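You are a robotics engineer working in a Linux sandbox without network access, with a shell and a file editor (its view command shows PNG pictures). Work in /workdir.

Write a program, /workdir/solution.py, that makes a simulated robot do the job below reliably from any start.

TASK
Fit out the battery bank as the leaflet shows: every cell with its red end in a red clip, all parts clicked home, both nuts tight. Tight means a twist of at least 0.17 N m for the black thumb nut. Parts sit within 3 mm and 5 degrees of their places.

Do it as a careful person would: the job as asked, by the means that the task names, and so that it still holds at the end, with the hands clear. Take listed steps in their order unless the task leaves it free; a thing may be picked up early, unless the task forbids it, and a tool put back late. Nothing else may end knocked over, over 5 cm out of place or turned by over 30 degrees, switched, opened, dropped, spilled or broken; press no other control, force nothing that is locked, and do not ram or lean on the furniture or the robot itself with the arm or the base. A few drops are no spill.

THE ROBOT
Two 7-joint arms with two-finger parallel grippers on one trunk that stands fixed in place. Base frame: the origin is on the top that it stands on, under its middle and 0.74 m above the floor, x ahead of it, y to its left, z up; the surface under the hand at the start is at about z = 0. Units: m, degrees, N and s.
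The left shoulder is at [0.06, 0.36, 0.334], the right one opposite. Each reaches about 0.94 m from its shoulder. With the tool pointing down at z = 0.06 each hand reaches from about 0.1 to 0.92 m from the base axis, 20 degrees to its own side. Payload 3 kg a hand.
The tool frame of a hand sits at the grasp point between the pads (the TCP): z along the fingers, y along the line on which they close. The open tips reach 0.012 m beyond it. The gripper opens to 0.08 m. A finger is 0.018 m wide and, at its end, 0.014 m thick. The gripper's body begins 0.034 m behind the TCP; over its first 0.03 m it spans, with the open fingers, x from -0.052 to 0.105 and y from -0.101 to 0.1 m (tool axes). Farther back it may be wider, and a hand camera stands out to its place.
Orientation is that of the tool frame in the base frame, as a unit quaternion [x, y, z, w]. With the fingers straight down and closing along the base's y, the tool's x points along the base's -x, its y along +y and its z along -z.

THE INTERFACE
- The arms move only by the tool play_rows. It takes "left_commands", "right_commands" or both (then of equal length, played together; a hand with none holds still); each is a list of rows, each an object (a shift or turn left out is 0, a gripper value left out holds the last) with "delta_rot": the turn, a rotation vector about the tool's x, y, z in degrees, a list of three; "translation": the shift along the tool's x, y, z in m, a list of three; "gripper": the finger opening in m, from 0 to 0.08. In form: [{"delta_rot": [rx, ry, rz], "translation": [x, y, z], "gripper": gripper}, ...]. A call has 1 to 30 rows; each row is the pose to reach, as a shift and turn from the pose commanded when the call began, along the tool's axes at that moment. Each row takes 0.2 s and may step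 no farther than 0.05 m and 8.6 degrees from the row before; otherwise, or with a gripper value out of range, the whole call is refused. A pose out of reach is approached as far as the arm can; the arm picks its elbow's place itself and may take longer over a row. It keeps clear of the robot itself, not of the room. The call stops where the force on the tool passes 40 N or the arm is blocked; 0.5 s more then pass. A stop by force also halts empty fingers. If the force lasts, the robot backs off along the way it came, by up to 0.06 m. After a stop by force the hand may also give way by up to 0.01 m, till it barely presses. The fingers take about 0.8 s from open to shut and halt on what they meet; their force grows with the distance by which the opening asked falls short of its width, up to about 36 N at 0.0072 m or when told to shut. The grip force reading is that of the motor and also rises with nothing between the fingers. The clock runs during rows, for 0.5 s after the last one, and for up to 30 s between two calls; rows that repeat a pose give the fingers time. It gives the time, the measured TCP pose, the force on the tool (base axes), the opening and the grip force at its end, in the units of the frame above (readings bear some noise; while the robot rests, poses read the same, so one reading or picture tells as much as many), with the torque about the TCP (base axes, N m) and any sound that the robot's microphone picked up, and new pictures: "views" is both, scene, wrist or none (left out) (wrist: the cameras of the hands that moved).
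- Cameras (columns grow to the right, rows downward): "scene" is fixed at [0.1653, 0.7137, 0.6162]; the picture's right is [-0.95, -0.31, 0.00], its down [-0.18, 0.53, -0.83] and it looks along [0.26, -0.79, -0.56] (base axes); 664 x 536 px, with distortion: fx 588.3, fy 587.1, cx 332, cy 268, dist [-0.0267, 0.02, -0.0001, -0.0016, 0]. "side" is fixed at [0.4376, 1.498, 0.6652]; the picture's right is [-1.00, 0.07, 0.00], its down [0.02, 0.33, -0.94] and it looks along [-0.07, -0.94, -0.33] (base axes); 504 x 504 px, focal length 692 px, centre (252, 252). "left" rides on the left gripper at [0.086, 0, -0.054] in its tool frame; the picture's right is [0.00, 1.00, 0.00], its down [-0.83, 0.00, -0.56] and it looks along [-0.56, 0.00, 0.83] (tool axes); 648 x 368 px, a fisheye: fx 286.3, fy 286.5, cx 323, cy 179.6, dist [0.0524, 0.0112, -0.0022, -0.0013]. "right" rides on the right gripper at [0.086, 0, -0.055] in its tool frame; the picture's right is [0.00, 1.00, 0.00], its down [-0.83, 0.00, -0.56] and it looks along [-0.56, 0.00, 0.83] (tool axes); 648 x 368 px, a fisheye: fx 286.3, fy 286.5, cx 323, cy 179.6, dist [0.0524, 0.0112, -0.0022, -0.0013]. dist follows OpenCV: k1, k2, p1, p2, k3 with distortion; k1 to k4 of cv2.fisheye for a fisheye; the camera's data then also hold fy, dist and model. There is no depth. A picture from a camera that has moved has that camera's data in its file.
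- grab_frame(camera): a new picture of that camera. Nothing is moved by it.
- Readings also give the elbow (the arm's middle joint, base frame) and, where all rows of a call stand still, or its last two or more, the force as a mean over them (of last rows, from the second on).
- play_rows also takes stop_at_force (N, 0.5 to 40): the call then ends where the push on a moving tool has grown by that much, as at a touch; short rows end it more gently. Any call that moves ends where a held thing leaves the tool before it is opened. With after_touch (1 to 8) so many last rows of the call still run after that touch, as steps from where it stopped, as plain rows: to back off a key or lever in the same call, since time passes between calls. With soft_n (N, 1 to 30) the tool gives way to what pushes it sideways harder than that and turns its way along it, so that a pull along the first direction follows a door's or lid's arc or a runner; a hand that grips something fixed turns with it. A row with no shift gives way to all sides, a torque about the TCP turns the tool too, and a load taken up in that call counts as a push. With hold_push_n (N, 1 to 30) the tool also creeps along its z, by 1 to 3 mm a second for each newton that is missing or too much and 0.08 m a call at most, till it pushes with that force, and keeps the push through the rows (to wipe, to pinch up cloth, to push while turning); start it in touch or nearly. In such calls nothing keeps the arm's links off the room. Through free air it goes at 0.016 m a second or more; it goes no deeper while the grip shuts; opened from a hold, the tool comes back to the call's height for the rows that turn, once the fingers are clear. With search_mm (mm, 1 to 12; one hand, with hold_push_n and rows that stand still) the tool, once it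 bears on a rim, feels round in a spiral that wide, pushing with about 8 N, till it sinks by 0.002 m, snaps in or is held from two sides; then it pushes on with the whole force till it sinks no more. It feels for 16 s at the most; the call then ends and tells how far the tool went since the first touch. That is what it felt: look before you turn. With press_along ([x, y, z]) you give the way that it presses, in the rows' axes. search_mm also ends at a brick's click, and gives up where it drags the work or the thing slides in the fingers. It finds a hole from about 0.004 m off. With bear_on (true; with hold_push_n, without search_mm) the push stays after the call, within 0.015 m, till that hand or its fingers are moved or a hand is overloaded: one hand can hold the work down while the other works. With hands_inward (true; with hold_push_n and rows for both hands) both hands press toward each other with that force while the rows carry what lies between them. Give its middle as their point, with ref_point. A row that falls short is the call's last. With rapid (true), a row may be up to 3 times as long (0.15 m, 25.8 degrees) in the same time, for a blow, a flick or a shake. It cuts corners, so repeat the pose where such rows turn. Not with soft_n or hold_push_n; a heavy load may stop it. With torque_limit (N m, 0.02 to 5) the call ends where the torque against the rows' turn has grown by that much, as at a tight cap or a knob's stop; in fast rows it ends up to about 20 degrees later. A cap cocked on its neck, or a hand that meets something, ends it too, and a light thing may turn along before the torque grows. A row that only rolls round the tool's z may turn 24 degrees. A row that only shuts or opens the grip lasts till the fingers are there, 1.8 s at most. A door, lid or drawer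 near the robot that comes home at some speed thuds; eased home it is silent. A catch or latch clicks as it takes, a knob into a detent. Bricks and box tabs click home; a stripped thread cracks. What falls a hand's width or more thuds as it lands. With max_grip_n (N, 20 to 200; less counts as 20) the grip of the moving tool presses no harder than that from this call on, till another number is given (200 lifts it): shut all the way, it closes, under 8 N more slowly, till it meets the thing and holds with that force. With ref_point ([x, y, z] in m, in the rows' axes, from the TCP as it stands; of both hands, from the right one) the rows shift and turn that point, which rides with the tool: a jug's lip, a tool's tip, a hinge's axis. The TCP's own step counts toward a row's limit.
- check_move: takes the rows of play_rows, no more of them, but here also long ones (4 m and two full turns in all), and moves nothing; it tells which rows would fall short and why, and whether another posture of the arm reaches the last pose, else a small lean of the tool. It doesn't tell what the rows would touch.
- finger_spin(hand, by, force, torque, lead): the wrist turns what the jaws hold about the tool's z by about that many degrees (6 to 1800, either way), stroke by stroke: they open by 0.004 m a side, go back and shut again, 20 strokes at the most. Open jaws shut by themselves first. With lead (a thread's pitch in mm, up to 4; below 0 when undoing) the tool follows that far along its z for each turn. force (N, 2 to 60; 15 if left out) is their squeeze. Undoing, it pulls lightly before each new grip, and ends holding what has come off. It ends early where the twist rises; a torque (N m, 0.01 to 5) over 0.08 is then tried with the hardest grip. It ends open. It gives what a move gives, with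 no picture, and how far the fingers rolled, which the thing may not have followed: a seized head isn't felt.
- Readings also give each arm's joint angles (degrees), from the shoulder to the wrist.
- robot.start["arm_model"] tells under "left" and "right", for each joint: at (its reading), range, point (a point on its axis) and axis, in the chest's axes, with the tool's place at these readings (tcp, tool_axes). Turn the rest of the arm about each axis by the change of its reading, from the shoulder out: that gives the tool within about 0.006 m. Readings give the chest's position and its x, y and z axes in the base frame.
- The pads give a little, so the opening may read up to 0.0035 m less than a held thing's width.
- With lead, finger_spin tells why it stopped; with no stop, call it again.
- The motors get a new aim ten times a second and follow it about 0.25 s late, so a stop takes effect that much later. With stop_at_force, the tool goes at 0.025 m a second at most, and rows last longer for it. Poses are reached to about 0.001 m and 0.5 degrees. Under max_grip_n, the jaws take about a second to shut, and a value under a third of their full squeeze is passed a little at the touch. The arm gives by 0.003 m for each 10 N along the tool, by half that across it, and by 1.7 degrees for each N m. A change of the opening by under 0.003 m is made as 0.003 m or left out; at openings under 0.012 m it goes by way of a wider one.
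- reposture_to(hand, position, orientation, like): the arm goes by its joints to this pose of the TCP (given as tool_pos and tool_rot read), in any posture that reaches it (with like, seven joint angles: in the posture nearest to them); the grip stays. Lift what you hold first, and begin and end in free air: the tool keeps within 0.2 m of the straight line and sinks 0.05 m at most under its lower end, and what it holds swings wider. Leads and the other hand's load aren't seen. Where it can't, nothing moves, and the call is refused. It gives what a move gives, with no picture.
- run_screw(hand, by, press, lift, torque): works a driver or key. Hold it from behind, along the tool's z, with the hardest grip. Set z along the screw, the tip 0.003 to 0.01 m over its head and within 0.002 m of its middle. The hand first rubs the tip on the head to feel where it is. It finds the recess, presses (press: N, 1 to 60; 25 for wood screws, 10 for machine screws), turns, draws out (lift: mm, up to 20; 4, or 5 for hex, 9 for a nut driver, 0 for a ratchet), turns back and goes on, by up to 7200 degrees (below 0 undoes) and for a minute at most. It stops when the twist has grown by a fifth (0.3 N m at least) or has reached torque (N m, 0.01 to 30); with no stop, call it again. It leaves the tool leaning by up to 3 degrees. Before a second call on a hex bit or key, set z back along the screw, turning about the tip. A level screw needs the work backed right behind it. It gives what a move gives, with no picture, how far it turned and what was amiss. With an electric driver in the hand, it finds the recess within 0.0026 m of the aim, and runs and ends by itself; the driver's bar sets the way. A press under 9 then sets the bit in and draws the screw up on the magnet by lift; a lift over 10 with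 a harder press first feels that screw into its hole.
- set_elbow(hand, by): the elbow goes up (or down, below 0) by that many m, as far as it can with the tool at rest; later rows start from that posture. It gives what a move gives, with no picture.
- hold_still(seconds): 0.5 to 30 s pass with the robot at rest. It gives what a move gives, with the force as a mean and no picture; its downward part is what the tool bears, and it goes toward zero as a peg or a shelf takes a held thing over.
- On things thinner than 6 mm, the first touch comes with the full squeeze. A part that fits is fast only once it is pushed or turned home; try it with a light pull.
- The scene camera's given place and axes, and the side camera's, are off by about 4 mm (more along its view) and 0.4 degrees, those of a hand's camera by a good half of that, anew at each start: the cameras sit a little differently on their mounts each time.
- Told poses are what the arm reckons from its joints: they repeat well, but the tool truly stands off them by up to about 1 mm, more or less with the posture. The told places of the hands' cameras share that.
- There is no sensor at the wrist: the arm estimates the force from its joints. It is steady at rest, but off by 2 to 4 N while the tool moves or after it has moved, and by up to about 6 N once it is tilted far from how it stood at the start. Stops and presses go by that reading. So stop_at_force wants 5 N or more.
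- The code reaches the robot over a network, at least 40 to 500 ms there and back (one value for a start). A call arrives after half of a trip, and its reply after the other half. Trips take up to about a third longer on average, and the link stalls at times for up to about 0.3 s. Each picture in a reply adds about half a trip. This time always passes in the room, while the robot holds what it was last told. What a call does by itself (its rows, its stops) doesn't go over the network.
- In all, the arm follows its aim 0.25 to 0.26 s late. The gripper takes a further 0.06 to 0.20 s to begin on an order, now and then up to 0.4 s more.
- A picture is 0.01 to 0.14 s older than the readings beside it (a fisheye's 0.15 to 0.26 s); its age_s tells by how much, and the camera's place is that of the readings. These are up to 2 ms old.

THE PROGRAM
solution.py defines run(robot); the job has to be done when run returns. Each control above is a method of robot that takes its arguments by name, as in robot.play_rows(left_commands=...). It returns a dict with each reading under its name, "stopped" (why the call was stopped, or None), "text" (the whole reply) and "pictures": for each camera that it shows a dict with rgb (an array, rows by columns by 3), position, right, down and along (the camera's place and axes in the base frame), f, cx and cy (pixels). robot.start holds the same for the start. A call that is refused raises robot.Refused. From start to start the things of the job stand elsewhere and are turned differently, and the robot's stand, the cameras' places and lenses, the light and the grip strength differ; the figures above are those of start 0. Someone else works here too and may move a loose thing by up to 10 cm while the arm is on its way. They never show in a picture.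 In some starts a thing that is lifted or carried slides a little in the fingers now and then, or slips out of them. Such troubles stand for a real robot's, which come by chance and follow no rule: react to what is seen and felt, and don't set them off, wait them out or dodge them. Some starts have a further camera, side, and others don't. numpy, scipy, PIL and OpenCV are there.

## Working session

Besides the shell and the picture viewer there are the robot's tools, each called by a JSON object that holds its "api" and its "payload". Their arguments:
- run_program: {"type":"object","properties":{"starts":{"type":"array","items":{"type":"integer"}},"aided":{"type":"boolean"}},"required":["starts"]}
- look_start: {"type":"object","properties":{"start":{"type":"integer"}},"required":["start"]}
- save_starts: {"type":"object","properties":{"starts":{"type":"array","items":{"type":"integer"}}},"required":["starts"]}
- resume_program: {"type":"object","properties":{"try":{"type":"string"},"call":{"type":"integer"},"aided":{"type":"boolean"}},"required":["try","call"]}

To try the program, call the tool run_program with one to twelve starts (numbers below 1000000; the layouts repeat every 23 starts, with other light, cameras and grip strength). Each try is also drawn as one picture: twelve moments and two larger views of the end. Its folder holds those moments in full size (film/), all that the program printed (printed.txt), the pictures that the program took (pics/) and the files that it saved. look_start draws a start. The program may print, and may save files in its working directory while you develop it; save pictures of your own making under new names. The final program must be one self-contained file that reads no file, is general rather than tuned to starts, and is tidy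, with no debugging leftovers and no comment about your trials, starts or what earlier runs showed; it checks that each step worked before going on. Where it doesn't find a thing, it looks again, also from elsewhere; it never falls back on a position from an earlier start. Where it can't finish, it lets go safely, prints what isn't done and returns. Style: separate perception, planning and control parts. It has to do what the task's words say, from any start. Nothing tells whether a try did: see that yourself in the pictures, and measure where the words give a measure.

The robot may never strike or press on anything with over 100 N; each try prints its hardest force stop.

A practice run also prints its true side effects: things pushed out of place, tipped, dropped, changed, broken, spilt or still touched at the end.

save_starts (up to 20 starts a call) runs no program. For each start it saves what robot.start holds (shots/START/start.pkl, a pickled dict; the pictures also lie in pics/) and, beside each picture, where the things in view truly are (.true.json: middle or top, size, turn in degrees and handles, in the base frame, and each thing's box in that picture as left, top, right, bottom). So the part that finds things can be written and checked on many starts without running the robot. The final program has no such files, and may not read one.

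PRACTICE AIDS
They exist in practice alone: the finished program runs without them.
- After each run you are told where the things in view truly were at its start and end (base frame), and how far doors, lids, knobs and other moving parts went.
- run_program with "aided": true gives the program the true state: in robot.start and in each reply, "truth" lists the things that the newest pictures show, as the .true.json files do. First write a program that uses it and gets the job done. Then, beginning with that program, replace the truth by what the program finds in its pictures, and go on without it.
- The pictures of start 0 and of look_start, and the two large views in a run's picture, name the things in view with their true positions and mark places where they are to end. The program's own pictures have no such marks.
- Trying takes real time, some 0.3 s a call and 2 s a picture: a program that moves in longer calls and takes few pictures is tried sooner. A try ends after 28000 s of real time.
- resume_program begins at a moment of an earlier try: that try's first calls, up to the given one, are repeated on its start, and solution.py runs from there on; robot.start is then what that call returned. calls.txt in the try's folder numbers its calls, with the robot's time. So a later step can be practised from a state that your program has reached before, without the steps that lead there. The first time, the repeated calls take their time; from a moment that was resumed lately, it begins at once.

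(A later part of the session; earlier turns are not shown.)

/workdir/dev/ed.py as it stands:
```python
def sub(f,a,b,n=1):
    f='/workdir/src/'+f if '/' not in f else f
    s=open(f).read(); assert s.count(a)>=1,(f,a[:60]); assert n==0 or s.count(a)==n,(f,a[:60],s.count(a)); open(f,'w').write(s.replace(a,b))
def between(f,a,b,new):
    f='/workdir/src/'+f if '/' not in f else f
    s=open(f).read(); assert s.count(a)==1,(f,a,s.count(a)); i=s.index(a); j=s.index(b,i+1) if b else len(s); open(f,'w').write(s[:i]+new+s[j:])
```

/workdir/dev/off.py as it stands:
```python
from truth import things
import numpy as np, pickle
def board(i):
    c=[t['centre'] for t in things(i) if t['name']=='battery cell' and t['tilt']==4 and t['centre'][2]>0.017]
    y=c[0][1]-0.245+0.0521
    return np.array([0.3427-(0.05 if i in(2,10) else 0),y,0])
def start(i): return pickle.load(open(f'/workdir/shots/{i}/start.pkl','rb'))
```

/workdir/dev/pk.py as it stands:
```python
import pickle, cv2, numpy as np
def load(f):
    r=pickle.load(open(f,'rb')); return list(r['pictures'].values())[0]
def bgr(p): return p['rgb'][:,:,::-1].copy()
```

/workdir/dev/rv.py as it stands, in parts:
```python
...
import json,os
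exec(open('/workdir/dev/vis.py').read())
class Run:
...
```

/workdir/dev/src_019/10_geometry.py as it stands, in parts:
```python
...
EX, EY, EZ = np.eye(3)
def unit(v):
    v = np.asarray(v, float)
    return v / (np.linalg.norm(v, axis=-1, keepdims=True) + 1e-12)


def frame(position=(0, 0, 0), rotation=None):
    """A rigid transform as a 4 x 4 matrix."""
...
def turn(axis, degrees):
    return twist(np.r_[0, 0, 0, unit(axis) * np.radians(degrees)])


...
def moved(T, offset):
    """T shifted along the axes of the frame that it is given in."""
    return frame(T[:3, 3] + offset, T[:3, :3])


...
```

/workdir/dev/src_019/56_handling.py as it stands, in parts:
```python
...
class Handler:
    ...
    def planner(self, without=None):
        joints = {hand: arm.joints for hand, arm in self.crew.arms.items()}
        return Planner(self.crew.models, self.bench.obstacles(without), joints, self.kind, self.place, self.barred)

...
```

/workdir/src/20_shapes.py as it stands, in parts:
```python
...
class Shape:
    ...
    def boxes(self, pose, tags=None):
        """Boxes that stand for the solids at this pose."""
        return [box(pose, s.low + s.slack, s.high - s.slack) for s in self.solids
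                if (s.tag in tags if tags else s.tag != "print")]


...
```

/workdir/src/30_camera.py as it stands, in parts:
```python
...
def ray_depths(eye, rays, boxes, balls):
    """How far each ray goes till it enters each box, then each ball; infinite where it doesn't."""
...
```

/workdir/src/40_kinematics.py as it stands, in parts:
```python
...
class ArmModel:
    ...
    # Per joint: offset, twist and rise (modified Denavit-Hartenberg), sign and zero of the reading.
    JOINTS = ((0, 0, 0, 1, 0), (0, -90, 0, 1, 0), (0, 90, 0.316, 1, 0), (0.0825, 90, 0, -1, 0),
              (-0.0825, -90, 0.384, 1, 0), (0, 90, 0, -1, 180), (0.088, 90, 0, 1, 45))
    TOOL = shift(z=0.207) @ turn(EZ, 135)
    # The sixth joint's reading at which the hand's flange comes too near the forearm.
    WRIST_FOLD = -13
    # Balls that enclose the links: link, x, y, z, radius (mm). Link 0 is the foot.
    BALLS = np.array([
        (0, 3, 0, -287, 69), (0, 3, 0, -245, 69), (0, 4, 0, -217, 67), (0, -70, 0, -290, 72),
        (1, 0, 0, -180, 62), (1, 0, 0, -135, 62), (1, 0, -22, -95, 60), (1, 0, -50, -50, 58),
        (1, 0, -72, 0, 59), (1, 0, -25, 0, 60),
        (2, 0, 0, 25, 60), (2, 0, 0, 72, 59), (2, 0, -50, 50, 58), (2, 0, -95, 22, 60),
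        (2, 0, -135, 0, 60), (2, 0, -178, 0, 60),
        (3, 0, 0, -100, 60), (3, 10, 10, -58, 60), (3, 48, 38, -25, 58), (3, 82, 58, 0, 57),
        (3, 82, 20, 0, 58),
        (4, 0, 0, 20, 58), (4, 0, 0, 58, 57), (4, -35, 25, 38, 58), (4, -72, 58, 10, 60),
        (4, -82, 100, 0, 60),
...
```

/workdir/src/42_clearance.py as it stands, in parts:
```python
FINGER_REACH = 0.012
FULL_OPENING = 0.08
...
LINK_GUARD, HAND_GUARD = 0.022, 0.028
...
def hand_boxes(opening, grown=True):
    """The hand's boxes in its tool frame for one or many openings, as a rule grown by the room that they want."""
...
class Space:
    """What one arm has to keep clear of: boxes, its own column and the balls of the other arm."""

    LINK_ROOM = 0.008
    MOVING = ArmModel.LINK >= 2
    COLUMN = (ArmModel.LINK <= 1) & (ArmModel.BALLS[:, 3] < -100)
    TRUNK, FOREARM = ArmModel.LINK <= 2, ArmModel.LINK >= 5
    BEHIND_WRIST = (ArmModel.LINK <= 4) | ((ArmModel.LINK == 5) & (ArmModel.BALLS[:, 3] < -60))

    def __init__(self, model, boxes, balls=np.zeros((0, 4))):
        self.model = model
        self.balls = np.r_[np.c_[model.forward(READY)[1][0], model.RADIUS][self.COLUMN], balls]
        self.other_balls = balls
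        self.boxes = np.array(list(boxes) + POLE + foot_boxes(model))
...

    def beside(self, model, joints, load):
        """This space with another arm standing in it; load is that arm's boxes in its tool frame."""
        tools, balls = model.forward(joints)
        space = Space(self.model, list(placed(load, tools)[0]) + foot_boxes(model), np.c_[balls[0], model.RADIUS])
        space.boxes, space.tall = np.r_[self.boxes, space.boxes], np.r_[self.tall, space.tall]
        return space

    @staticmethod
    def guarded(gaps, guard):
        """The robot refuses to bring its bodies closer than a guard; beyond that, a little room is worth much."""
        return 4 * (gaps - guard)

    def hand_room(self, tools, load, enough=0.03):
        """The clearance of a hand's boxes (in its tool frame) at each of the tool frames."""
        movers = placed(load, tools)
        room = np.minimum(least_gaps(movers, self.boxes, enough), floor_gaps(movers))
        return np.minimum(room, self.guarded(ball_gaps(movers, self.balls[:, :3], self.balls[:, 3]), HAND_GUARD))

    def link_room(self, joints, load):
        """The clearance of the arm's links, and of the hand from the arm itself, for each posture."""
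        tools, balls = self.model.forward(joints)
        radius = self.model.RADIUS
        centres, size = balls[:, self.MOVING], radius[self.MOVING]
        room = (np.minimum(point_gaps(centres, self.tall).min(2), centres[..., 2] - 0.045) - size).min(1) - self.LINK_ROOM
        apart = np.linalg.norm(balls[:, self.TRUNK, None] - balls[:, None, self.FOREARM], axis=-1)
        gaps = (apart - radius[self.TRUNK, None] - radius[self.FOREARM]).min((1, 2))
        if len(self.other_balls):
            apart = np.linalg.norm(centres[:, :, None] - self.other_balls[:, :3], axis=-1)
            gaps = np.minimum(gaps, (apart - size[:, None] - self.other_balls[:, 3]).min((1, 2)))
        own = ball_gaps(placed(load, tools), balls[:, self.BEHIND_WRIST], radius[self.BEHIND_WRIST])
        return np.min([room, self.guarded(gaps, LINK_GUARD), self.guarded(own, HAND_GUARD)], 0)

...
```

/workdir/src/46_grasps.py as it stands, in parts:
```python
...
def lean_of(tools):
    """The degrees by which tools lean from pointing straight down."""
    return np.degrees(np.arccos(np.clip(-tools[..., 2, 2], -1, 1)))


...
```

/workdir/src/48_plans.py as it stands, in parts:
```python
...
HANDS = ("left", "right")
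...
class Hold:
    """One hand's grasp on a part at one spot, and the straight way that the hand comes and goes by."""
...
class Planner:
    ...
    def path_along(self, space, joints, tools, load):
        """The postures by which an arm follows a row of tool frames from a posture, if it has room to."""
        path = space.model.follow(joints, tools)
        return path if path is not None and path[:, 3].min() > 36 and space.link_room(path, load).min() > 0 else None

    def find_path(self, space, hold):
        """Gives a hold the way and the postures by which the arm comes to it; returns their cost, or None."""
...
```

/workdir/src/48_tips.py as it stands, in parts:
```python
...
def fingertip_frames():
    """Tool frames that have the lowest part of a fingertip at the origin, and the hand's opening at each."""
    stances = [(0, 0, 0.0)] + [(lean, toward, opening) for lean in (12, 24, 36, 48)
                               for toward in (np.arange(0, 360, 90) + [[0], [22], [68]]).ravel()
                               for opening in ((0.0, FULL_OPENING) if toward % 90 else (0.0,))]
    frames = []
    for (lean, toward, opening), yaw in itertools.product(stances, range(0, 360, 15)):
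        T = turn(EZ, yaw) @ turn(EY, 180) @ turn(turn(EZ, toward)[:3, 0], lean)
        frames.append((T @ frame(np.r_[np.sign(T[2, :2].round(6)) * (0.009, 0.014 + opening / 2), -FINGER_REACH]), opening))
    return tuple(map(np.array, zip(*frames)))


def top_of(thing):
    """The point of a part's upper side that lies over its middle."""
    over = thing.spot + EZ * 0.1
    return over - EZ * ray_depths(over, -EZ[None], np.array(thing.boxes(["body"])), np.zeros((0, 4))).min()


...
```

```bash
cd /workdir && cat src/56_handling.py src/58_fitting.py src/60_job.py
```

```text
# ======================================================================================
# Control: taking, passing on and setting down parts
# ======================================================================================

# Speeds of the tool (m/s): near things, and where it may touch them.
NEAR, CREEP = 0.06, 0.009
# The push (N) that tells of a touch.
TOUCH = 7


class Handler:
    """Carries out holds on one kind of part."""

    def __init__(self, crew, kind, place):
        self.crew, self.bench, self.kind, self.place = crew, crew.bench, kind, place
        self.barred = set()

    def planner(self, without=None):
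        joints = {hand: arm.joints for hand, arm in self.crew.arms.items()}
        return Planner(self.crew.models, self.bench.obstacles(without), joints, self.kind, self.place, self.barred)

    @contextlib.contextmanager
    def trying(self, hold):
        """A hold that gives trouble is not planned again."""
        try:
            yield self.crew.arms[hold.hand]
        except Trouble:
            self.barred.add(hold.family)
            raise

    def come_to(self, hold, posture, alone=True):
        with self.trying(hold) as arm:
            if alone:
                self.crew.park(self.crew.other(arm))
            if not arm.part and abs(arm.width - hold.opening) > 0.0015:
                arm.grip(hold.opening)
            self.crew.travel(arm, posture)
        return arm

    def last_look(self, arm, thing, spread=(0.0015, 0.0015, 0.0006)):
        """Where a thing is as this arm reckons, from just before it."""
        view = self.crew.look(arm)
        if not shows(view, thing):
            raise Trouble(f"the {thing.kind.name} is no longer where it was")
        return fit_shifted(view, thing.kind.shape, thing.pose, np.array(spread))

    def close_on(self, hold, pose):
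        """Goes in round a part at this pose and shuts the fingers; backs out again if that fails."""
        tool = pose @ hold.grasp
        with self.trying(hold) as arm:
            arm.line((moved(tool, hold.way * 0.8), NEAR), (moved(tool, hold.way * 0.1), NEAR), (tool, 2 * CREEP), stop_at_force=TOUCH + 1)
            short = (inv(tool) @ arm.pose)[:3, 3]
            if np.linalg.norm(short) < 0.002:
                arm.grip(0.0)
                if arm.grips(hold.width):
                    arm.part, arm.hold = self.kind, Hold(arm.hand, hold.grasp @ shift(short[0], 0, short[2]), hold.width)
                    return arm
                arm.grip(hold.opening)
            arm.line((moved(tool, hold.way), NEAR))
            raise Trouble(f"the {arm.hand} hand got no hold of the {self.kind.name}")

    def let_go(self, arm, hold):
        """Opens the fingers and backs away by the way of the hold."""
        arm.grip(hold.opening)
        arm.part = arm.hold = None
        arm.line((moved(arm.pose, hold.way * 0.3), NEAR / 2), (moved(arm.pose, hold.way), NEAR))

    def feel_hold(self, arm):
        if not arm.grips(arm.hold.width):
            raise Trouble(f"the {self.kind.name} has slipped out of the {arm.hand} hand")

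    def check_hold(self, arm):
        """Looks how the part lies in the hand now; returns the picture."""
        self.feel_hold(arm)
        view = self.crew.look(arm)
        pose, _ = fit_held(self.kind, view, arm.pose, arm.hold.grasp, self.crew.random)
        arm.hold = Hold(arm.hand, inv(pose) @ arm.pose, arm.hold.width)
        return view

    def pick(self, thing, hold):
        arm = self.come_to(hold, hold.path[0])
        pose = self.last_look(arm, thing)
        self.bench.forget(thing.spot, self.kind.radius + 0.015)
        self.close_on(hold, pose)
        self.bench.loose.remove(thing)
        arm.line((moved(arm.pose, hold.way * 0.25), NEAR / 2), (moved(arm.pose, hold.way), NEAR))

    def pass_on(self, giving, taking):
        """Hands the part over, unless it turns out to have slid so far that the holds no longer fit."""
        giver = self.come_to(giving, giving.path[-1])
        self.check_hold(giver)
        pose = giver.part_pose
        distance, angle = gap(pose @ taking.grasp, taking.tool)
        if distance > 0.003 or angle > 5:
            return
        taker = self.come_to(taking, taking.path[0], alone=False)
        self.feel_hold(giver)
        self.close_on(taking, self.last_look(taker, Thing(self.kind, pose), [0.0012] * 3))
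        self.let_go(giver, giving)

    def set_down(self, arm):
        """Puts what a hand holds on an open part of the bench."""
        hold = rest_for(self.planner(), arm.hold, self.crew.random)
        if not hold:
            raise Trouble(f"there is no room to put the {self.kind.name} down")
        self.come_to(hold, hold.path[0])
        arm.line((moved(hold.tool, EZ * 0.008), NEAR), (hold.tool, CREEP), stop_at_force=TOUCH)
        self.bench.loose.append(Thing(self.kind, arm.part_pose))
        self.let_go(arm, hold)

    def touch(self, thing, hold):
        """Sets the shut fingertips on top of a thing."""
        arm = self.come_to(hold, hold.path[0])
        tool = moved(hold.tool, (self.last_look(arm, thing) - thing.pose)[:3, 3])
        with self.trying(hold):
            arm.line((moved(tool, EZ * 0.004), NEAR), (moved(tool, -EZ * 0.006), CREEP), stop_at_force=TOUCH - 1)
            if not arm.stopped or arm.pose[2, 3] > tool[2, 3] + 0.003:
                arm.line((hold.hover, NEAR))
                raise Trouble(f"the {arm.hand} hand did not come to rest on the {self.kind.name}")
        return arm

    def drag(self, thing, hold):
        """Draws a part over the bench under the fingertips."""
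        arm = self.touch(thing, hold)
        stroke = hold.stroke[-2][:3, 3] - hold.tool[:3, 3]
        start = arm.pose
        pressed = moved(start, -EZ * 0.0025)
        arm.line((pressed, CREEP))
        arm.line((moved(pressed, stroke), 0.025), stop_at_force=14)
        went = (arm.pose - start)[:3, 3] * [1, 1, 0]
        arm.line((moved(start, went + EZ * 0.006), NEAR / 2), (moved(start, went + hold.way), NEAR))
        self.bench.forget(thing.spot + went / 2, np.linalg.norm(went) / 2 + self.kind.radius + 0.015)
        thing.pose = moved(thing.pose, went)


# ======================================================================================
# Control: putting parts in their places
# ======================================================================================

# How far above its place a part first meets its clips, its studs or its socket (m).
LEAD_IN = {CELL: 0.012, COVER: 0.018, NUT: 0.015}
PIN_LENGTH = 0.010
FIRM_PUSH = 24
# How the arm gives (N/m).
STIFFNESS = 2800
# The nuts' thread, the twist that they are given (N m) and the least turn that runs one down (degrees).
PITCH, TIGHT, RUN_DOWN = 0.001, 0.25, 1500


class Fitter(Handler):
    """Sees one step of the leaflet through."""

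    def __init__(self, crew, finder, kind, place):
        super().__init__(crew, kind, place)
        self.finder = finder

    def holder(self):
        return next((arm for arm in self.crew.arms.values() if arm.part), None)

    def fetch(self):
        """Finds the part and picks it up, after drawing it into the open if need be."""
        for _ in range(5):
            thing = self.finder.find(self.kind)
            planner = self.planner(thing)
            holds, _ = planner.plan(planner.picks(thing.pose))
            if holds:
                return self.pick(thing, holds[0])
            hold = drag_of(planner, thing)
            if not hold:
                break
            self.drag(thing, hold)
        self.barred.clear()
        raise Trouble(f"no hand gets at the {self.kind.name}")

    def deliver(self):
        """Brings the part from the hand that holds it to its place."""
        for _ in range(7):
            arm = self.holder()
            holds, meeting = self.planner().plan([arm.hold])
            if not holds:
                break
            if meeting:
                self.pass_on(*meeting)
            elif self.seat(holds[-1]):
                return
        self.set_down(self.holder())
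        raise Trouble(f"the {self.kind.name} could not be brought to its place as it was held")

    def seat(self, hold):
        """Puts the part in its place, unless it turns out to have slid so far that the hold no longer fits."""
        arm = self.come_to(hold, hold.path[0])
        place = hold.tool @ inv(hold.grasp)
        for attempt in range(3):
            view = self.check_hold(arm)
            tool = place @ arm.hold.grasp
            distance, angle = gap(tool, hold.tool)
            if distance > 0.003 or angle > 5:
                return False
            if self.kind in SOCKETS:
                hiding = [b for thing in self.bench.seated + [Thing(self.kind, arm.part_pose)] for b in thing.boxes()]
                tool = moved(tool, socket_shift(view, SOCKETS[self.kind][1], self.place, hiding))
            if self.enter(arm, tool, feel=attempt > 0):
                if self.kind is NUT:
                    self.screw_down(arm, tool)
                self.let_go(arm, hold)
                self.confirm(arm)
                return True
            arm.line((moved(arm.pose, EZ * 0.008), NEAR / 2), (moved(tool, hold.way), NEAR))
        raise Trouble(f"the {self.kind.name} did not find its way in")

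    def enter(self, arm, tool, feel):
        """Lowers the part into its clips, over its studs or into its socket; tells whether it went home."""
        lead = LEAD_IN.get(self.kind, PIN_LENGTH)
        clicks = self.kind not in (COVER, NUT)

        def height():
            return (arm.pose - tool)[2, 3]

        def press(push):
            arm.line((moved(arm.pose, -EZ * (height() + 0.004 + push / STIFFNESS)), CREEP), stop_at_force=push)
            self.feel_hold(arm)

        arm.sounds = ""
        if arm.line((moved(tool, EZ * 0.034), NEAR), (moved(tool, EZ * (lead + 0.003)), NEAR), stop_at_force=TOUCH + 1):
            return False
        if feel and self.kind is not CELL:
            press(TOUCH - 1)
            arm.feel_for_hole(0.003, 12)
            if not arm.stopped:
                return False
        if not clicks:
            press(TOUCH + 1)
            return height() < (0.002 if self.kind is COVER else lead - 0.004)
        press(FIRM_PUSH)
        if not arm.sounds and height() < lead - 0.004:
            press(FIRM_PUSH + 8)
        return "snap" in arm.sounds and height() < 0.003

    def screw_down(self, arm, tool):
        """Runs the nut down its stud and tightens it."""
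        turned = 0
        for _ in range(3):
            turned += arm.spin(1000, TIGHT, PITCH)
            if arm.stopped:
                break

    def confirm(self, arm):
        """Checks by eye that the part is in its place."""
        view = self.crew.look(arm)
        pose = refine([view], self.kind.shape, self.place, (4, 3, 2, 1.5), near_pose(self.place, [0.002] * 3 + [0.05] * 3))[0]
        self.seen = pose, agreement(view, self.kind.shape, pose), shows(view, Thing(self.kind, self.place))
        self.bench.seated.append(Thing(self.kind, self.place))

    def recover(self):
        """After trouble: notes what has left the hands, and lifts them off the work."""
        for arm in self.crew.arms.values():
            if arm.part and not arm.grips(arm.hold.width):
                arm.part = arm.hold = None
                self.bench.forget(arm.pose[:3, 3], np.inf)
            if arm.pose[2, 3] < 0.06:
                arm.line((moved(arm.pose, EZ * 0.04), NEAR / 2))

    def see_through(self):
        for attempt in range(8):
            try:
                if not self.holder():
                    self.fetch()
                return self.deliver()
            except Trouble as trouble:
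                print(f"{self.kind.name}: {trouble}")
                self.recover()
        raise Trouble(f"the {self.kind.name} could not be put in its place")


# ======================================================================================
# The job
# ======================================================================================

def run(robot):
    crew = Crew(robot)
    finder = Finder(crew)
    done = 0
    try:
        finder.take_bearings()
        for kind, place in STEPS:
            Fitter(crew, finder, kind, crew.bench.board @ frame(np.array(place) * MM)).see_through()
            done += 1
    except Trouble as trouble:
        print(f"Stopped: {trouble}. Not done: " + ", ".join(kind.name for kind, _ in STEPS[done:]))
    for arm in crew.arms.values():
        with contextlib.suppress(Trouble):
            crew.park(arm)
```

```bash
cd /workdir && cat dev/feas.py dev/z3.py dev/z4.py
```

```text
from ld import *
def world(i):
    B=pickle.load(open(f'cal/{i}.pkl','rb'))[0]; bench=make_bench(i,B); P=pickle.load(open(f'cal/q{i}.pkl','rb'))
    for n,T in P.items(): bench.loose.append(Thing(KINDS[n],T))
    S=pickle.load(open(f'cal/s{i}.pkl','rb'))
    for t in data(i)['truth']:
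        k=KINDS[t['name']]; c=np.array(t['centre']); a=np.radians(t['yaw']); d=np.array([np.cos(a),np.sin(a),0])
        if k is COVER: bench.loose.append(Thing(k,aimed(c*[1,1,0],EZ,d)))
        if k is CELL:
            c[2]=0.0176 if c[2]>0.015 else 0.0106
            m=[T for n,T,cr in S if n=='cell' and np.linalg.norm(T[:3,3]-c)<0.012]
            if m and m[0][:3,1]@d>0: d=-d
            bench.loose.append(Thing(k,aimed(c,EZ,-d+(0 if not m or abs(m[0][2,1])<0.1 else EZ*m[0][2,1]))))
    for n,T,cr in S:
        if n=='nut' and cr>0.5: bench.loose.append(Thing(NUT,frame(apply(T,NUT.middle)*[1,1,0])))
    return bench
def study(i,only=None):
    bench=world(i); out=[]; base=_M['right'].shoulder
    for n,(kind,pl) in enumerate(STEPS):
        if only and n not in only: bench.loose=[x for x in bench.loose if x is not next((l for l in bench.loose if l.kind is kind),None)]; bench.seated.append(Thing(kind,bench.board@shift(*np.array(pl)*MM))); continue
        place=bench.board@shift(*np.array(pl)*MM); mine=[l for l in bench.loose if l.kind is kind]
        t0=time.time(); res='NONE'; l=None
        for l in mine:
            P=Planner(_M,bench.obstacles(l),{h:READY for h in HANDS},kind,place)
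            pk=P.picks(l.pose); holds,meet=P.plan(pk)
            if holds: res=''.join(h.hand[0] for h in (holds if meet else holds[:1]))+'%d/%d'%(lean_of(holds[0].tool),lean_of(holds[-1].tool)); break
        else:
          if mine:
            res='<%d'%(np.linalg.norm((l.spot-base)[:2])*1000)
            for _ in range(3):
                P=Planner(_M,bench.obstacles(l),{h:READY for h in HANDS},kind,place); d=drag_of(P,l)
                if not d: res+=' XXX(p%d @%s)'%(len(pk),(apply(inv(bench.board),l.spot)[:2]*1000).round().astype(int)); break
                d,st=d; l.pose=moved(l.pose,st); res+=' %s%d%s:%d'%(d.hand[0],lean_of(d.tool).round(),'o' if d.opening else '',np.linalg.norm(st)*1000)
                P=Planner(_M,bench.obstacles(l),{h:READY for h in HANDS},kind,place); holds,meet=P.plan(P.picks(l.pose))
                if holds: break
            else: res+=' XXX'
            res+='>'
        bench.loose=[x for x in bench.loose if x is not l]; bench.seated.append(Thing(kind,place))
        if res[0]=='<' or res=='NONE' or len(res.rstrip('0123456789/'))>2 or time.time()-t0>5: out.append('%s:%s%s'%(kind.name[:2]+kind.name.split()[-1][:1],res,'[%.0f]'%(time.time()-t0) if time.time()-t0>5 else ''))
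    print(i,' '.join(out),flush=True)
from ld import _M
if __name__=='__main__':
    for i in map(int,sys.argv[1:]): study(i)
from feas import *
from feas import _M
def setup(i,name,idx=0):
    bench=world(i)
    for kind,pl in STEPS:
        place=bench.board@shift(*np.array(pl)*MM)
        if kind.name.startswith(name): break
        bench.loose=[x for x in bench.loose if x is not next((l for l in bench.loose if l.kind is kind),None)]; bench.seated.append(Thing(kind,place))
    l=sorted([l for l in bench.loose if l.kind is kind],key=lambda l:-l.spot[0])[idx]
    return bench,l,Planner(_M,bench.obstacles(l),{h:READY for h in HANDS},kind,place)
if __name__=='__main__':
  for a in sys.argv[1:]:
    i,n=a.split(':'); bench,l,P=setup(int(i),n)
    fr,op=fingertip_frames(); tools=frame(top_of(l))@fr
    for h in HANDS:
        sp=P.spaces[h]; room=sp.hand_room(tools,hand_boxes(op),0.005); ok=np.flatnonzero(room>0.001); ik=0; best=(-9,None)
        for k in ok:
            q=sp.model.postures(tools[k],2,5); q=q[q[:,3]>40]
            if len(q):
                ik+=1; r=sp.link_room(q,hand_boxes(op[k])); r0=P.alone[h].link_room(q,hand_boxes(op[k])).max()
                if r.max()>best[0]: best=(r.max(),r0,lean_of(tools[k]).round(),op[k],q[r.argmax()].round())
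        print(a,h,'hand ok',len(ok),'leans',np.unique(lean_of(tools[ok]).round()),'ik',ik,best)
from z3 import *
from z3 import _M
rnd=np.random.default_rng(0)
C=np.array([(7,3,47,63),(5,3,92,65),(8,3,117,62),(-5,0,150,62),(0,0,199,60),(-60,0,44,72),(-30,43,30,48),(-30,-43,30,48)])*MM; C[:,:2]+=_M['right'].shoulder[:2]
for a in sys.argv[1:]:
    i,n=a.split(':'); bench,l,P=setup(int(i),n); N=30000
    lean=rnd.uniform(0,62,N); R=np.array([(turn(EZ,y)@turn(EY,180)@turn(turn(EZ,t)[:3,0],le)) for y,t,le in zip(rnd.uniform(0,360,N),rnd.uniform(0,360,N),lean)])
    op=rnd.choice([0,0.08,0.04],N); off=np.c_[np.sign(R[:,2,0])*0.009,np.sign(R[:,2,1])*(0.014+op/2),np.full(N,-0.012)]
    R[:,:3,3]=top_of(l)+np.einsum('nij,nj->ni',R[:,:3,:3],off)
    mv=placed(hand_boxes(op),R); room=np.minimum(least_gaps(mv,P.boxes,0.004),floor_gaps(mv)); g=ball_gaps(placed(hand_boxes(op,False),R),C[:,:3],C[:,3])
    order=[k for k in np.argsort(-g) if room[k]>0.001]; print(a,'best gap %.0f'%(g[order[0]]*1000),end=' | ')
    for h in HANDS:
        sp=P.alone[h] if h=='right' else Space(_M[h],P.boxes).beside(_M['right'],np.array([0,-30,0,60,0,90,0.]),hand_boxes(0.08)); c=0
        for k in order[:1500]:
            q=sp.model.postures(R[k],2,4); q=q[q[:,3]>36]
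            if len(q):
                r=sp.link_room(q,hand_boxes(0)[:1]*[[1],[1],[1],[1],[0]]+[[0]*3]*3*0 if False else hand_boxes(0)[1:2]*np.array([1,1,1,1,0.1])[:,None])
                if r.max()>0:
                    print(h,'gap %.0f lean %.0f roll %.0f op %d stalk %s'%(g[k]*1000,lean[k],np.degrees(np.arcsin(R[k,2,1])),op[k]*1000,'up' if R[k,2,0]>0 else 'down'),q[r.argmax()].round().astype(int),end=' | '); break
        else: print(h,'none',end=' | ')
    print()
```

```bash
cd /workdir && cat > /tmp/e1.py <<'EOF'
import sys; sys.path.insert(0,'/workdir/dev')
from ed import *
sub('40_kinematics.py',"(0, 3, 0, -287, 69), (0, 3, 0, -245, 69), (0, 4, 0, -217, 67), (0, -70, 0, -290, 72),",
 "(0, 6, 0, -287, 65), (0, 5, 0, -242, 66), (0, 6, 0, -217, 64), (0, -70, 0, -290, 72),")
sub('42_clearance.py','''    LINK_ROOM = 0.008
''','''    LINK_ROOM = 0.008
    hand_guard = HAND_GUARD
''')
sub('42_clearance.py',"self.balls[:, 3]), HAND_GUARD))","self.balls[:, 3]), self.hand_guard))")
sub('42_clearance.py',"self.guarded(own, HAND_GUARD)], 0)","self.guarded(own, self.hand_guard)], 0)")
sub('42_clearance.py','''    @staticmethod
    def guarded(''','''    def tight(self):
        """This space without the margin on the robot's own guard, for slow straight moves that may fall short."""
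        space = copy.copy(self)
        space.hand_guard = HAND_GUARD - 0.006
        return space

    @staticmethod
    def guarded(''')
between('48_tips.py','    stances = [(0, 0, 0.0)]','    return tuple(map(np.array, zip(*frames)))','''    frames = []
    for pitch, roll, yaw, opening in itertools.product((0, 12, 24, 36, 44, 52, 60, -12, -24, -36, -44, -52, -60),
                                                       (0, 8, 20, 35, -8, -20, -35), range(0, 360, 10), (0.0, FULL_OPENING)):
        T = turn(EZ, yaw) @ turn(EY, 180 + pitch) @ turn(EX, roll)
        if roll or not opening:
            frames.append((T @ frame(np.r_[np.sign(T[2, :2].round(6)) * (0.009, 0.014 + opening / 2), -FINGER_REACH]), opening))
''')
EOF
cat dev/ed.py; grep -n "def shows\|def fit_shifted\|def is_in_place\|def shows_in_place\|def socket_shift\|def fit_held" -A14 src/36_poses.py src/38_bench.py | head -120
```

```text
def sub(f,a,b,n=1):
    f='/workdir/src/'+f if '/' not in f else f
    s=open(f).read(); assert s.count(a)>=1,(f,a[:60]); assert n==0 or s.count(a)==n,(f,a[:60],s.count(a)); open(f,'w').write(s.replace(a,b))
def between(f,a,b,new):
    f='/workdir/src/'+f if '/' not in f else f
    s=open(f).read(); assert s.count(a)==1,(f,a,s.count(a)); i=s.index(a); j=s.index(b,i+1) if b else len(s); open(f,'w').write(s[:i]+new+s[j:])
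src/36_poses.py:167:def fit_held(kind, view, tool, grasp, random):
src/36_poses.py-168-    """The pose of a part that may have slid and turned between the pads, and the picture's agreement with it."""
src/36_poses.py-169-    def slide(pose):
src/36_poses.py-170-        return untwist(inv(tool) @ pose @ grasp) / HELD_SPREAD
src/36_poses.py-171-
src/36_poses.py-172-    def settled(pose):
src/36_poses.py-173-        leeway = np.array([1, 0, 1, 0, 1, 0]) * max(np.linalg.norm(slide(pose)[::2]) / 3 - 1, 0) + 1
src/36_poses.py-174-        pose, (seen,) = refine([view], kind.shape, pose, (5, 4, 3, 2, 1.5, 1.5), lambda other: slide(other) / leeway, slack=0.0002)
src/36_poses.py-175-        colour = colour_fit(view, kind, seen)[0] * (kind.colour in HUES)
src/36_poses.py-176-        return support([view], kind.shape, seen).sum() + colour / 6 - 2 * np.minimum(slide(pose) ** 2, 9).sum(), pose, seen
src/36_poses.py-177-
src/36_poses.py-178-    best = settled(tool @ inv(grasp))
src/36_poses.py-179-    for count, scale in enumerate((1.2, 1.2, 0.6, 3.5, 3.5, 2.5, 2.5, 1.2, 0.6)):
src/36_poses.py-180-        if count == 3 and agreement(view, kind.shape, best[2]) > 0.55:
src/36_poses.py-181-            break
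--
src/36_poses.py:187:def fit_shifted(view, shape, pose, spread):
src/36_poses.py-188-    """The pose of a shape that is turned as thought, but may be shifted by this spread (m, base axes); and the agreement."""
src/36_poses.py-189-    def prior(other):
src/36_poses.py-190-        return np.r_[(other - pose)[:3, 3] / spread, untwist(inv(pose) @ other)[3:] / 0.004]
src/36_poses.py-191-
src/36_poses.py-192-    found, (seen,) = refine([view], shape, pose, (4, 3, 2, 1.5, 1.5), prior, slack=0.0001)
src/36_poses.py-193-    return found, agreement(view, shape, seen)
src/36_poses.py-194-
src/36_poses.py-195-
src/36_poses.py:196:def socket_shift(view, shape, place, hiding):
src/36_poses.py-197-    """How far off its reckoned place a picture shows a socket, past some boxes; nothing if it doesn't show it."""
src/36_poses.py-198-    view = copy.copy(view)
src/36_poses.py-199-    view.boxes = np.array(hiding + view.hands)
src/36_poses.py-200-    seen, agreed = fit_shifted(view, shape, place, np.array([0.001, 0.001, 0.0005]))
src/36_poses.py-201-    return (seen - place)[:3, 3] * [1, 1, 0] * (agreed > 0.15)
src/36_poses.py-202-
src/36_poses.py-203-
src/36_poses.py:204:def shows_in_place(view, kind, place):
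src/36_poses.py-205-    """Whether a picture shows a part in its place."""
src/36_poses.py-206-    pose, (seen,) = refine([view], kind.shape, place, (4, 3, 2, 1.5), near_pose(place, [0.002] * 3 + [0.05] * 3), slack=SLACK)
src/36_poses.py-207-    return (is_in_place(kind, pose, place) and agreement(view, kind.shape, seen) > 0.35
src/36_poses.py-208-            and (kind.colour not in HUES or colour_fit(view, kind, seen)[0] > 0))
src/36_poses.py-209-
src/36_poses.py-210-
src/36_poses.py:211:def is_in_place(kind, pose, place):
src/36_poses.py-212-    return np.linalg.norm(apply(pose - place, kind.middle)) < 0.003 and turned_apart(kind, pose, place) < 9
--
src/38_bench.py:30:def shows(view, thing):
src/38_bench.py-31-    """False if this picture would have to show the thing about where it is thought to be, and doesn't."""
src/38_bench.py-32-    pose = refine([view], thing.kind.shape, thing.pose, (6, 4, 3), near_pose(thing.pose, [0.003] * 3 + [0.1] * 3))[0]
src/38_bench.py-33-    fit, area = colour_fit(view, thing.kind, pose)
src/38_bench.py-34-    return area < 200 or fit > 0 or credence(thing.kind, [view], pose) > 0.1
src/38_bench.py-35-
src/38_bench.py-36-
src/38_bench.py-37-class Bench:
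src/38_bench.py-38-    """The board, the leaflet and the parts, with a map of the colours that the pictures showed round the board."""
src/38_bench.py-39-
src/38_bench.py-40-    GRID = 0.003
src/38_bench.py-41-    HEIGHT = 0.011
src/38_bench.py-42-    KEPT_VIEWS = 16
src/38_bench.py-43-
src/38_bench.py-44-    def __init__(self, board, robot_feet):
```

```bash
cd /workdir && cat src/38_bench.py
```

```text
# ======================================================================================
# Perception: what is where on the bench
# ======================================================================================

class Thing:
    """One part, loose or in its place.

    Its lead is how much likelier its pose is than any quite different one; flat tells that it lies on level ground.
    """

    def __init__(self, kind, pose, credence=1.0, lead=0.0, inspected=False):
        self.kind, self.pose, self.credence, self.lead, self.inspected = kind, pose, credence, lead, inspected
        self.flat = False

    @property
    def spot(self):
        return apply(self.pose, self.kind.middle)

    def boxes(self, tags=None):
        return self.kind.shape.boxes(self.pose, tags)


def credence(kind, views, pose):
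    """How surely the pictures show such a part there: about 1 where they do, 0 or less where they don't."""
    return likelihood(kind, views, pose) / (np.mean([colour_fit(view, kind, pose)[1] for view in views]) + 100)


def shows(view, thing):
    """False if this picture would have to show the thing about where it is thought to be, and doesn't."""
    pose = refine([view], thing.kind.shape, thing.pose, (6, 4, 3), near_pose(thing.pose, [0.003] * 3 + [0.1] * 3))[0]
    fit, area = colour_fit(view, thing.kind, pose)
    return area < 200 or fit > 0 or credence(thing.kind, [view], pose) > 0.1


class Bench:
    """The board, the leaflet and the parts, with a map of the colours that the pictures showed round the board."""

    GRID = 0.003
    HEIGHT = 0.011
    KEPT_VIEWS = 16

    def __init__(self, board, robot_feet):
        self.board, self.leaflet, self.feet = board, None, list(robot_feet)
        self.loose, self.seated, self.views, self.changes = [], [], [], []
        self.random = np.random.default_rng(2)
        xs, ys = (np.arange(low, high, self.GRID / MM) * MM for low, high in WORK_AREA)
        self.grid = apply(board, np.stack(np.broadcast_arrays(xs[:, None], ys[None, :], 0), -1))
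        self.level_map()
        self.map = {kind.colour: np.zeros(self.grid.shape[:2], np.float32) for kind, _ in STEPS}
        self.known = {colour: np.zeros_like(plan) for colour, plan in self.map.items()}
        self.interest = np.ones(self.grid.shape[:2])

    def floors(self):
        """The upright boxes that a part may lie on."""
        return np.array(BOARD.boxes(self.board, ["plate", "socket"]) + FITTINGS.boxes(self.board, ["rack", "stand"])
                        + [b for thing in self.seated for b in thing.boxes(["body", "clear"])])

    def level_map(self):
        self.grid[..., 2] = ground_under(self.grid, self.floors()) + self.HEIGHT

    def add_seated(self, thing):
        self.seated.append(thing)
        self.level_map()
        for colour in thing.kind.colours & set(self.map):
            self.map[colour][self.around(thing.spot, 0.07)] = 0

    def scenery(self):
        """The boxes of all that is known and not loose, and their tones."""
        groups = [(BOARD.boxes(self.board, ["plate", "socket", "post"]), GREY), (FITTINGS.boxes(self.board), WOODEN),
                  (BOARD.boxes(self.board, ["clip"]), GREY | TONES["red"]), (self.feet, GREY),
                  (surroundings(self.board, self.leaflet)[:-1 if self.leaflet is None else None], MOTLEY)]
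        groups += [(thing.boxes(["body"]), GREY | sum(TONES[colour] for colour in thing.kind.colours)) for thing in self.seated]
        return [b for boxes, _ in groups for b in boxes], [tone for boxes, tone in groups for _ in boxes]

    def obstacles(self, *without):
        """The boxes that hands have to keep clear of."""
        return (BOARD.boxes(self.board) + FITTINGS.boxes(self.board) + surroundings(self.board, self.leaflet)
                + [b for thing in self.loose + self.seated if thing not in without for b in thing.boxes()])

    def furnish(self, view):
        """Tells a view which known things are before it."""
        boxes, tones = self.scenery()
        view.boxes, view.tones = np.array(boxes + view.hands), np.array(tones + [GREY] * len(view.hands))
        view.cache.pop(("backdrop",), None)

    def spot_leaflet(self, views):
        self.leaflet = None
        for view in views:
            self.furnish(view)
        self.leaflet = find_leaflet(views, self.board, self.random)

    def take_in(self, view):
        """Lays a picture over the map; the nearer and steeper its look, the more it counts."""
        self.furnish(view)
        sight = view.eye - self.grid
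        distance = np.linalg.norm(sight, axis=-1).astype(np.float32)
        pixels = view.project(self.grid).astype(np.float32)
        worth = np.minimum((0.25 / distance) ** 2 * (sight[..., 2] / distance) ** 2, 1) * view.inside(pixels)
        depth, tone = (cv2.remap(image, pixels, None, cv2.INTER_NEAREST) for image in view.backdrop())
        for colour, plan in self.map.items():
            weight = worth * (depth > distance - 0.012) * (tone & TONES[colour] == 0)
            shown = np.maximum(cv2.remap(evidence(view, colour), pixels, None, cv2.INTER_LINEAR), 0 if colour in HUES else -0.5)
            plan += (shown - plan) * weight / (weight + self.known[colour] + 1e-6)
            self.known[colour] = np.minimum(self.known[colour] + weight, 1.2)
        view.number = self.views[-1].number + 1 if self.views else 0
        self.views = self.views[1 - self.KEPT_VIEWS:] + [view]
        for older in self.views[:-4]:
            older.cache = {key: kept for key, kept in older.cache.items() if key[0] == "backdrop"}

    def around(self, spot, radius):
        return np.linalg.norm(self.grid[..., :2] - spot[:2], axis=-1) < radius

    def forget(self, spot, radius):
        """Things may have changed round a spot: the pictures so far no longer tell of it."""
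        self.changes.append((self.views[-1].number, spot, radius))
        for colour in self.map:
            self.known[colour][self.around(spot, radius)] = 0
        self.interest[self.around(spot, radius)] = 1

    def views_of(self, spot, count=3):
        """The best pictures of a spot since things last changed there."""
        since = max((number for number, centre, radius in self.changes if np.linalg.norm((centre - spot)[:2]) < radius), default=-1)
        ring = spot + np.array([(0, 0, 0), (1, 1, 0), (1, -1, 0), (-1, 1, 0), (-1, -1, 0)]) * 0.012 + EZ * 0.008
        rated = [(view.sees(ring).mean() ** 2 * unit(view.eye - spot)[2] / np.linalg.norm(view.eye - spot), view)
                 for view in self.views if view.number > since]
        rated.sort(key=lambda pair: -pair[0])
        return [view for worth, view in rated[:count] if worth > 0.25 * rated[0][0]]

    def identify(self, colour, spot, views, thorough):
        """The likeliest part of this colour at a spot, or None."""
        placed_kinds = [thing.kind for thing in self.seated]
        kinds = {kind for kind, _ in STEPS
                 if kind.colour == colour and placed_kinds.count(kind) < sum(k is kind for k, _ in STEPS)}
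        level = ground_under(spot, self.floors())
        fits = [(*fit, kind) for kind in sorted(kinds, key=lambda kind: kind.name) if views
                for fit in fit_part(kind, views, spot, level, self.random, thorough)]
        if not fits:
            return None
        best, pose, kind = max(fits, key=lambda fit: fit[0])
        rivals = [value for value, other, k in fits if k is not kind or turned_apart(kind, pose, other) > 20]
        thing = Thing(kind, pose, credence(kind, views, pose), best - max(rivals + [0]), thorough)
        if thing.credence <= 0.2:
            return None
        if thorough:
            self.bring_to_rest(thing, views)
        return thing

    def bring_to_rest(self, thing, views):
        """Lays a thing flat on the ground, unless the pictures show it propped up by something next to it."""
        thing.pose, free = polished(thing.kind, views, thing.pose, on_bench(thing.kind, thing.pose, 0.0002))
        pose, flat = lying_flat(thing.kind, views, thing.pose, self.floors()) or (None, -np.inf)
        if pose is not None:
            own, floor = np.array([thing.kind.shape.boxes(pose)]), thing.kind.shape.lowest(pose)
            others = self.obstacles(*[other for other in self.loose if np.linalg.norm(other.spot - thing.spot) < 0.012])
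            props = np.array([b for b in others if b[3, 2] + np.abs(b[:3, 2]) @ b[4] > floor + 0.002])
            if free - flat < (0.07 if least_gaps(own, props)[0] < 0.003 else 0.3) * abs(free):
                thing.pose, thing.flat = pose, True

    def review(self, thing, views):
        """Puts right what is known of a thing's neighbours, from close pictures of it."""
        own = np.array([thing.boxes()])
        for other in [other for other in self.loose if other is not thing]:
            seen = [view for view in views if view.sees(other.spot[None] + EZ * 0.008)[0]]
            if seen and least_gaps(own, np.array(other.boxes()), 0.05)[0] < 0.035:
                if other.inspected and shows(seen[-1], other):
                    continue
                self.loose.remove(other)
                other = self.identify(other.kind.colour, other.spot, seen, True)
                if other and not self.clashes(other):
                    self.loose.append(other)
        self.take_stock(region=self.around(thing.spot, thing.kind.radius + 0.06))

    def clashes(self, thing):
        """The known loose things that a new one would lie inside."""
        own = np.array([thing.boxes(["body"])])
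        return [other for other in self.loose if least_gaps(own, np.array(other.boxes(["body"])), 0.0)[0] < -0.004]

    def take_stock(self, colours=None, region=True):
        """Adds the parts that the map shows and no known thing accounts for."""
        for colour in colours or self.map:
            plan = np.maximum(self.map[colour], 0) * np.minimum(self.known[colour] / 0.05, 1) * region
            for thing in self.loose:
                if colour in thing.kind.colours:
                    plan[self.footprint(thing)] = 0
            for _ in range(10):
                blurred = cv2.GaussianBlur(plan.astype(np.float32), (0, 0), 0.005 / self.GRID)
                if blurred.max() < 0.22:
                    break
                spot = self.grid[np.unravel_index(blurred.argmax(), blurred.shape)]
                thing = self.identify(colour, spot, self.views_of(spot), False)
                plan[self.around(spot, 0.016)] = 0
                if thing and not self.clashes(thing):
                    self.loose.append(thing)
                    plan[self.footprint(thing)] = 0

    def footprint(self, thing):
        near = self.around(thing.spot, 0.06)
        near[near] = point_gaps(self.grid[near], np.array(thing.boxes(["body"]))).min(1) < 0.009
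        return near

    def least_known(self, colour):
        """The middle of the patch that most wants another look, and how much it does (0 to 1)."""
        boxes, tones = self.scenery()
        coarse = self.grid[::3, ::3]
        open_ground = point_gaps(coarse, np.array(boxes)[np.array(tones) & TONES[colour] > 0]).min(-1) > 0.012
        want = np.maximum(1 - self.known[colour] / 0.5, 0)[::3, ::3] * self.interest[::3, ::3] * open_ground
        want = cv2.GaussianBlur(want, (0, 0), 0.05 / (3 * self.GRID), borderType=cv2.BORDER_CONSTANT) * open_ground
        spot = coarse[np.unravel_index(want.argmax(), want.shape)]
        self.interest[self.around(spot, 0.09)] *= 0.4
        return spot, want.max()
```

```bash
cd /workdir && cat >> /tmp/e1.py <<'EOF'
between('48_tips.py','def top_of(thing):','def crampedness','''def top_of(thing, aside=np.zeros(3)):
    """The point of a part's upper side that lies over its middle, or this far beside it."""
    over = thing.spot + aside + EZ * 0.1
    return over - EZ * min(ray_depths(over, -EZ[None], np.array(thing.boxes(["body"])), np.zeros((0, 4))).min(), 0.2)


def touches_on(planner, thing, count=30):
    """Holds that set a fingertip on top of a part, best first."""
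    frames, openings = fingertip_frames()
    outward = min((thing.spot - model.shoulder for model in planner.models.values()), key=np.linalg.norm) * [1, 1, 0]
    middle, outer, rim = (top_of(thing, unit(outward) * length) for length in (0, 0.005, 0.009))
    tools, found = frame(outer if np.linalg.norm(outward) < 0.16 and abs(rim[2] - middle[2]) < 0.001 else middle) @ frames, []
    spaces = [planner.spaces[hand].tight() for hand in HANDS]
    room = np.array([space.hand_room(tools, hand_boxes(openings), 0.02) for space in spaces])
    costs = lean_of(tools) / 15 + 1.5 * (openings > 0) + 400 * np.maximum(0.005 - room, 0) + 40 * (0.02 - room)
    for side, k in zip(*np.unravel_index(np.argsort(costs, axis=None, kind="stable"), costs.shape)):
        hold = Hold(HANDS[side], None, 0.0, costs[side, k], tools[k], openings[k],
                    (EZ * planner.HOVER, unit(EZ - tools[k, :3, 2]) * planner.HOVER, -tools[k, :3, 2] * planner.HOVER))
        if room[side, k] > 0.001 and hold.family not in planner.barred:
            cost = planner.find_path(spaces[side], hold)
            if cost and planner.spaces[hold.hand].room(hold.path[0], hand_boxes(hold.opening))[0] > 0:
                hold.cost += 0.4 * cost
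                found.append(hold)
                if len(found) == count:
                    break
    return sorted(found, key=lambda hold: hold.cost)


def can_stroke(planner, hold, stroke):
    """Whether the arm has room to make a level stroke from a hold and to lift off."""
    shifts = np.r_[np.linspace(0 * stroke, stroke, int(np.linalg.norm(stroke) / 0.012) + 2), [stroke + hold.way]]
    tools = np.array([moved(hold.tool, offset) for offset in shifts])
    space, load = planner.spaces[hold.hand].tight(), hand_boxes(hold.opening)
    return space.hand_room(tools, load, 0.002).min() > 0.001 and planner.path_along(space, hold.path[-1], tools, load) is not None


''')
EOF
python /tmp/e1.py && cd dev && export OMP_NUM_THREADS=1 OPENBLAS_NUM_THREADS=1 && cat ld.py | head -30 && (timeout 500 python feas.py 3 4 12 & timeout 500 python feas.py 16 21 22; wait)
```

```text
import glob,sys
sys.path.insert(0,'/workdir/dev')
exec(open('/workdir/dev/head.py').read())
for _f in sorted(glob.glob('/workdir/src/[1-8]*.py')): exec(compile(open(_f).read(),_f,'exec'))
from off import board as true_board, start as load_start
from truth import things
from mont import mont
from pk import load as loadpic, bgr
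np.set_printoptions(precision=4,suppress=True,linewidth=200)
def data(i):
    return pickle.load(open(sorted(glob.glob(f'/workdir/runs/*_start{i}/data.pkl'))[-1],'rb'))
def raw_views(i):
    d=data(i); out=[]
    for v in d['views']:
        V=View(v['picture']); V.hand=v['hand']; V.tag=v['tag']; V.joints=v['joints']; out.append(V)
    return d,out
def cal_views(i):
    d,vs=raw_views(i); board,hands=pickle.load(open(f'/workdir/dev/cal/{i}.pkl','rb'))
    for V in vs: V.pose=moved(V.told@hands[V.hand][0],hands[V.hand][1])
    return d,vs,board
KINDS={k.name:k for k,_ in STEPS}; KINDS.update({'battery cell':CELL,'cell cover':COVER,'black thumb nut':NUT})
_M={h:ArmModel(load_start(0),h) for h in HANDS}
def dress(V,B,leaf=None):
    boxes=BOARD.boxes(B); tones=[GREY]*len(boxes)
    f=FITTINGS.boxes(B); boxes+=f; tones+=[WOODEN]*len(f)
    f=[box_mm(B,*z) for z in KEEP_OUT]+POLE+foot_boxes(_M['left'])+foot_boxes(_M['right'])
    if leaf is not None: f+=surroundings(B,leaf)[-1:]
    balls=[]
    for h,(q,w,T) in V.joints.items():
        f+=list(placed(hand_boxes(w+0),T[None])[0]); balls.append(np.c_[_M[h].forward(q)[1][0],ArmModel.RADIUS][:-2 if h==V.hand else None])
3 nun:NONE blr:rlr0/0 pur:rlr14/0 vom:rlr0/15 grf:<115 XXX(p70 @[-194  -87])> blf:rlr0/30 isl:rlr7/30
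16 orf:<119 r45o:164>[6] blf:rlr15/0
21 blr:rlr0/0 pur:rlr0/0 yef:<125 r45o:212>[6] grf:<481 r0:20> isl:rlr37/29
4 cec:<372 r25o:20>[8] blr:<139 r45:179>[6] chm:rlr0/29[7] yef:<131 XXX(p2 @[-150 -112])>
22 blr:<151 r37:76>[10] grf:<123 l31o:172>[7] blf:<224 r12:92>[11] isl:rlr7/0
12 yef:lrl15/0 orf:<114 XXX(p100 @[-247 -421])> blf:<231 r12:84>[10] isl:<445 r0:44>[13]
```

```bash
cd /workdir/dev && export OMP_NUM_THREADS=1 OPENBLAS_NUM_THREADS=1 && (timeout 500 python z4.py 3:green 4:yellow & timeout 500 python z4.py 12:orange; wait) && python pv.py 3:green 4:yellow 12:orange
```

```text
12:orange best gap 35 | left none | right gap 28 lean 59 roll -20 op 80 stalk up [ 57  66 -53 165  51  63 -43] | 
3:green best gap 32 | left gap 14 lean 49 roll -21 op 80 stalk up [-126  -94 -118   41  -18   47   71] | right gap 32 lean 50 roll 14 op 80 stalk up [-143  -62  112  165   82  103  -43] | 
4:yellow best gap 33 | left gap 29 lean 21 roll 10 op 80 stalk up [-137  -88 -107   56  -66   95   61] | right gap 33 lean 8 roll 8 op 80 stalk up [  -2   12  -16  169 -159    6  -59] | 
```

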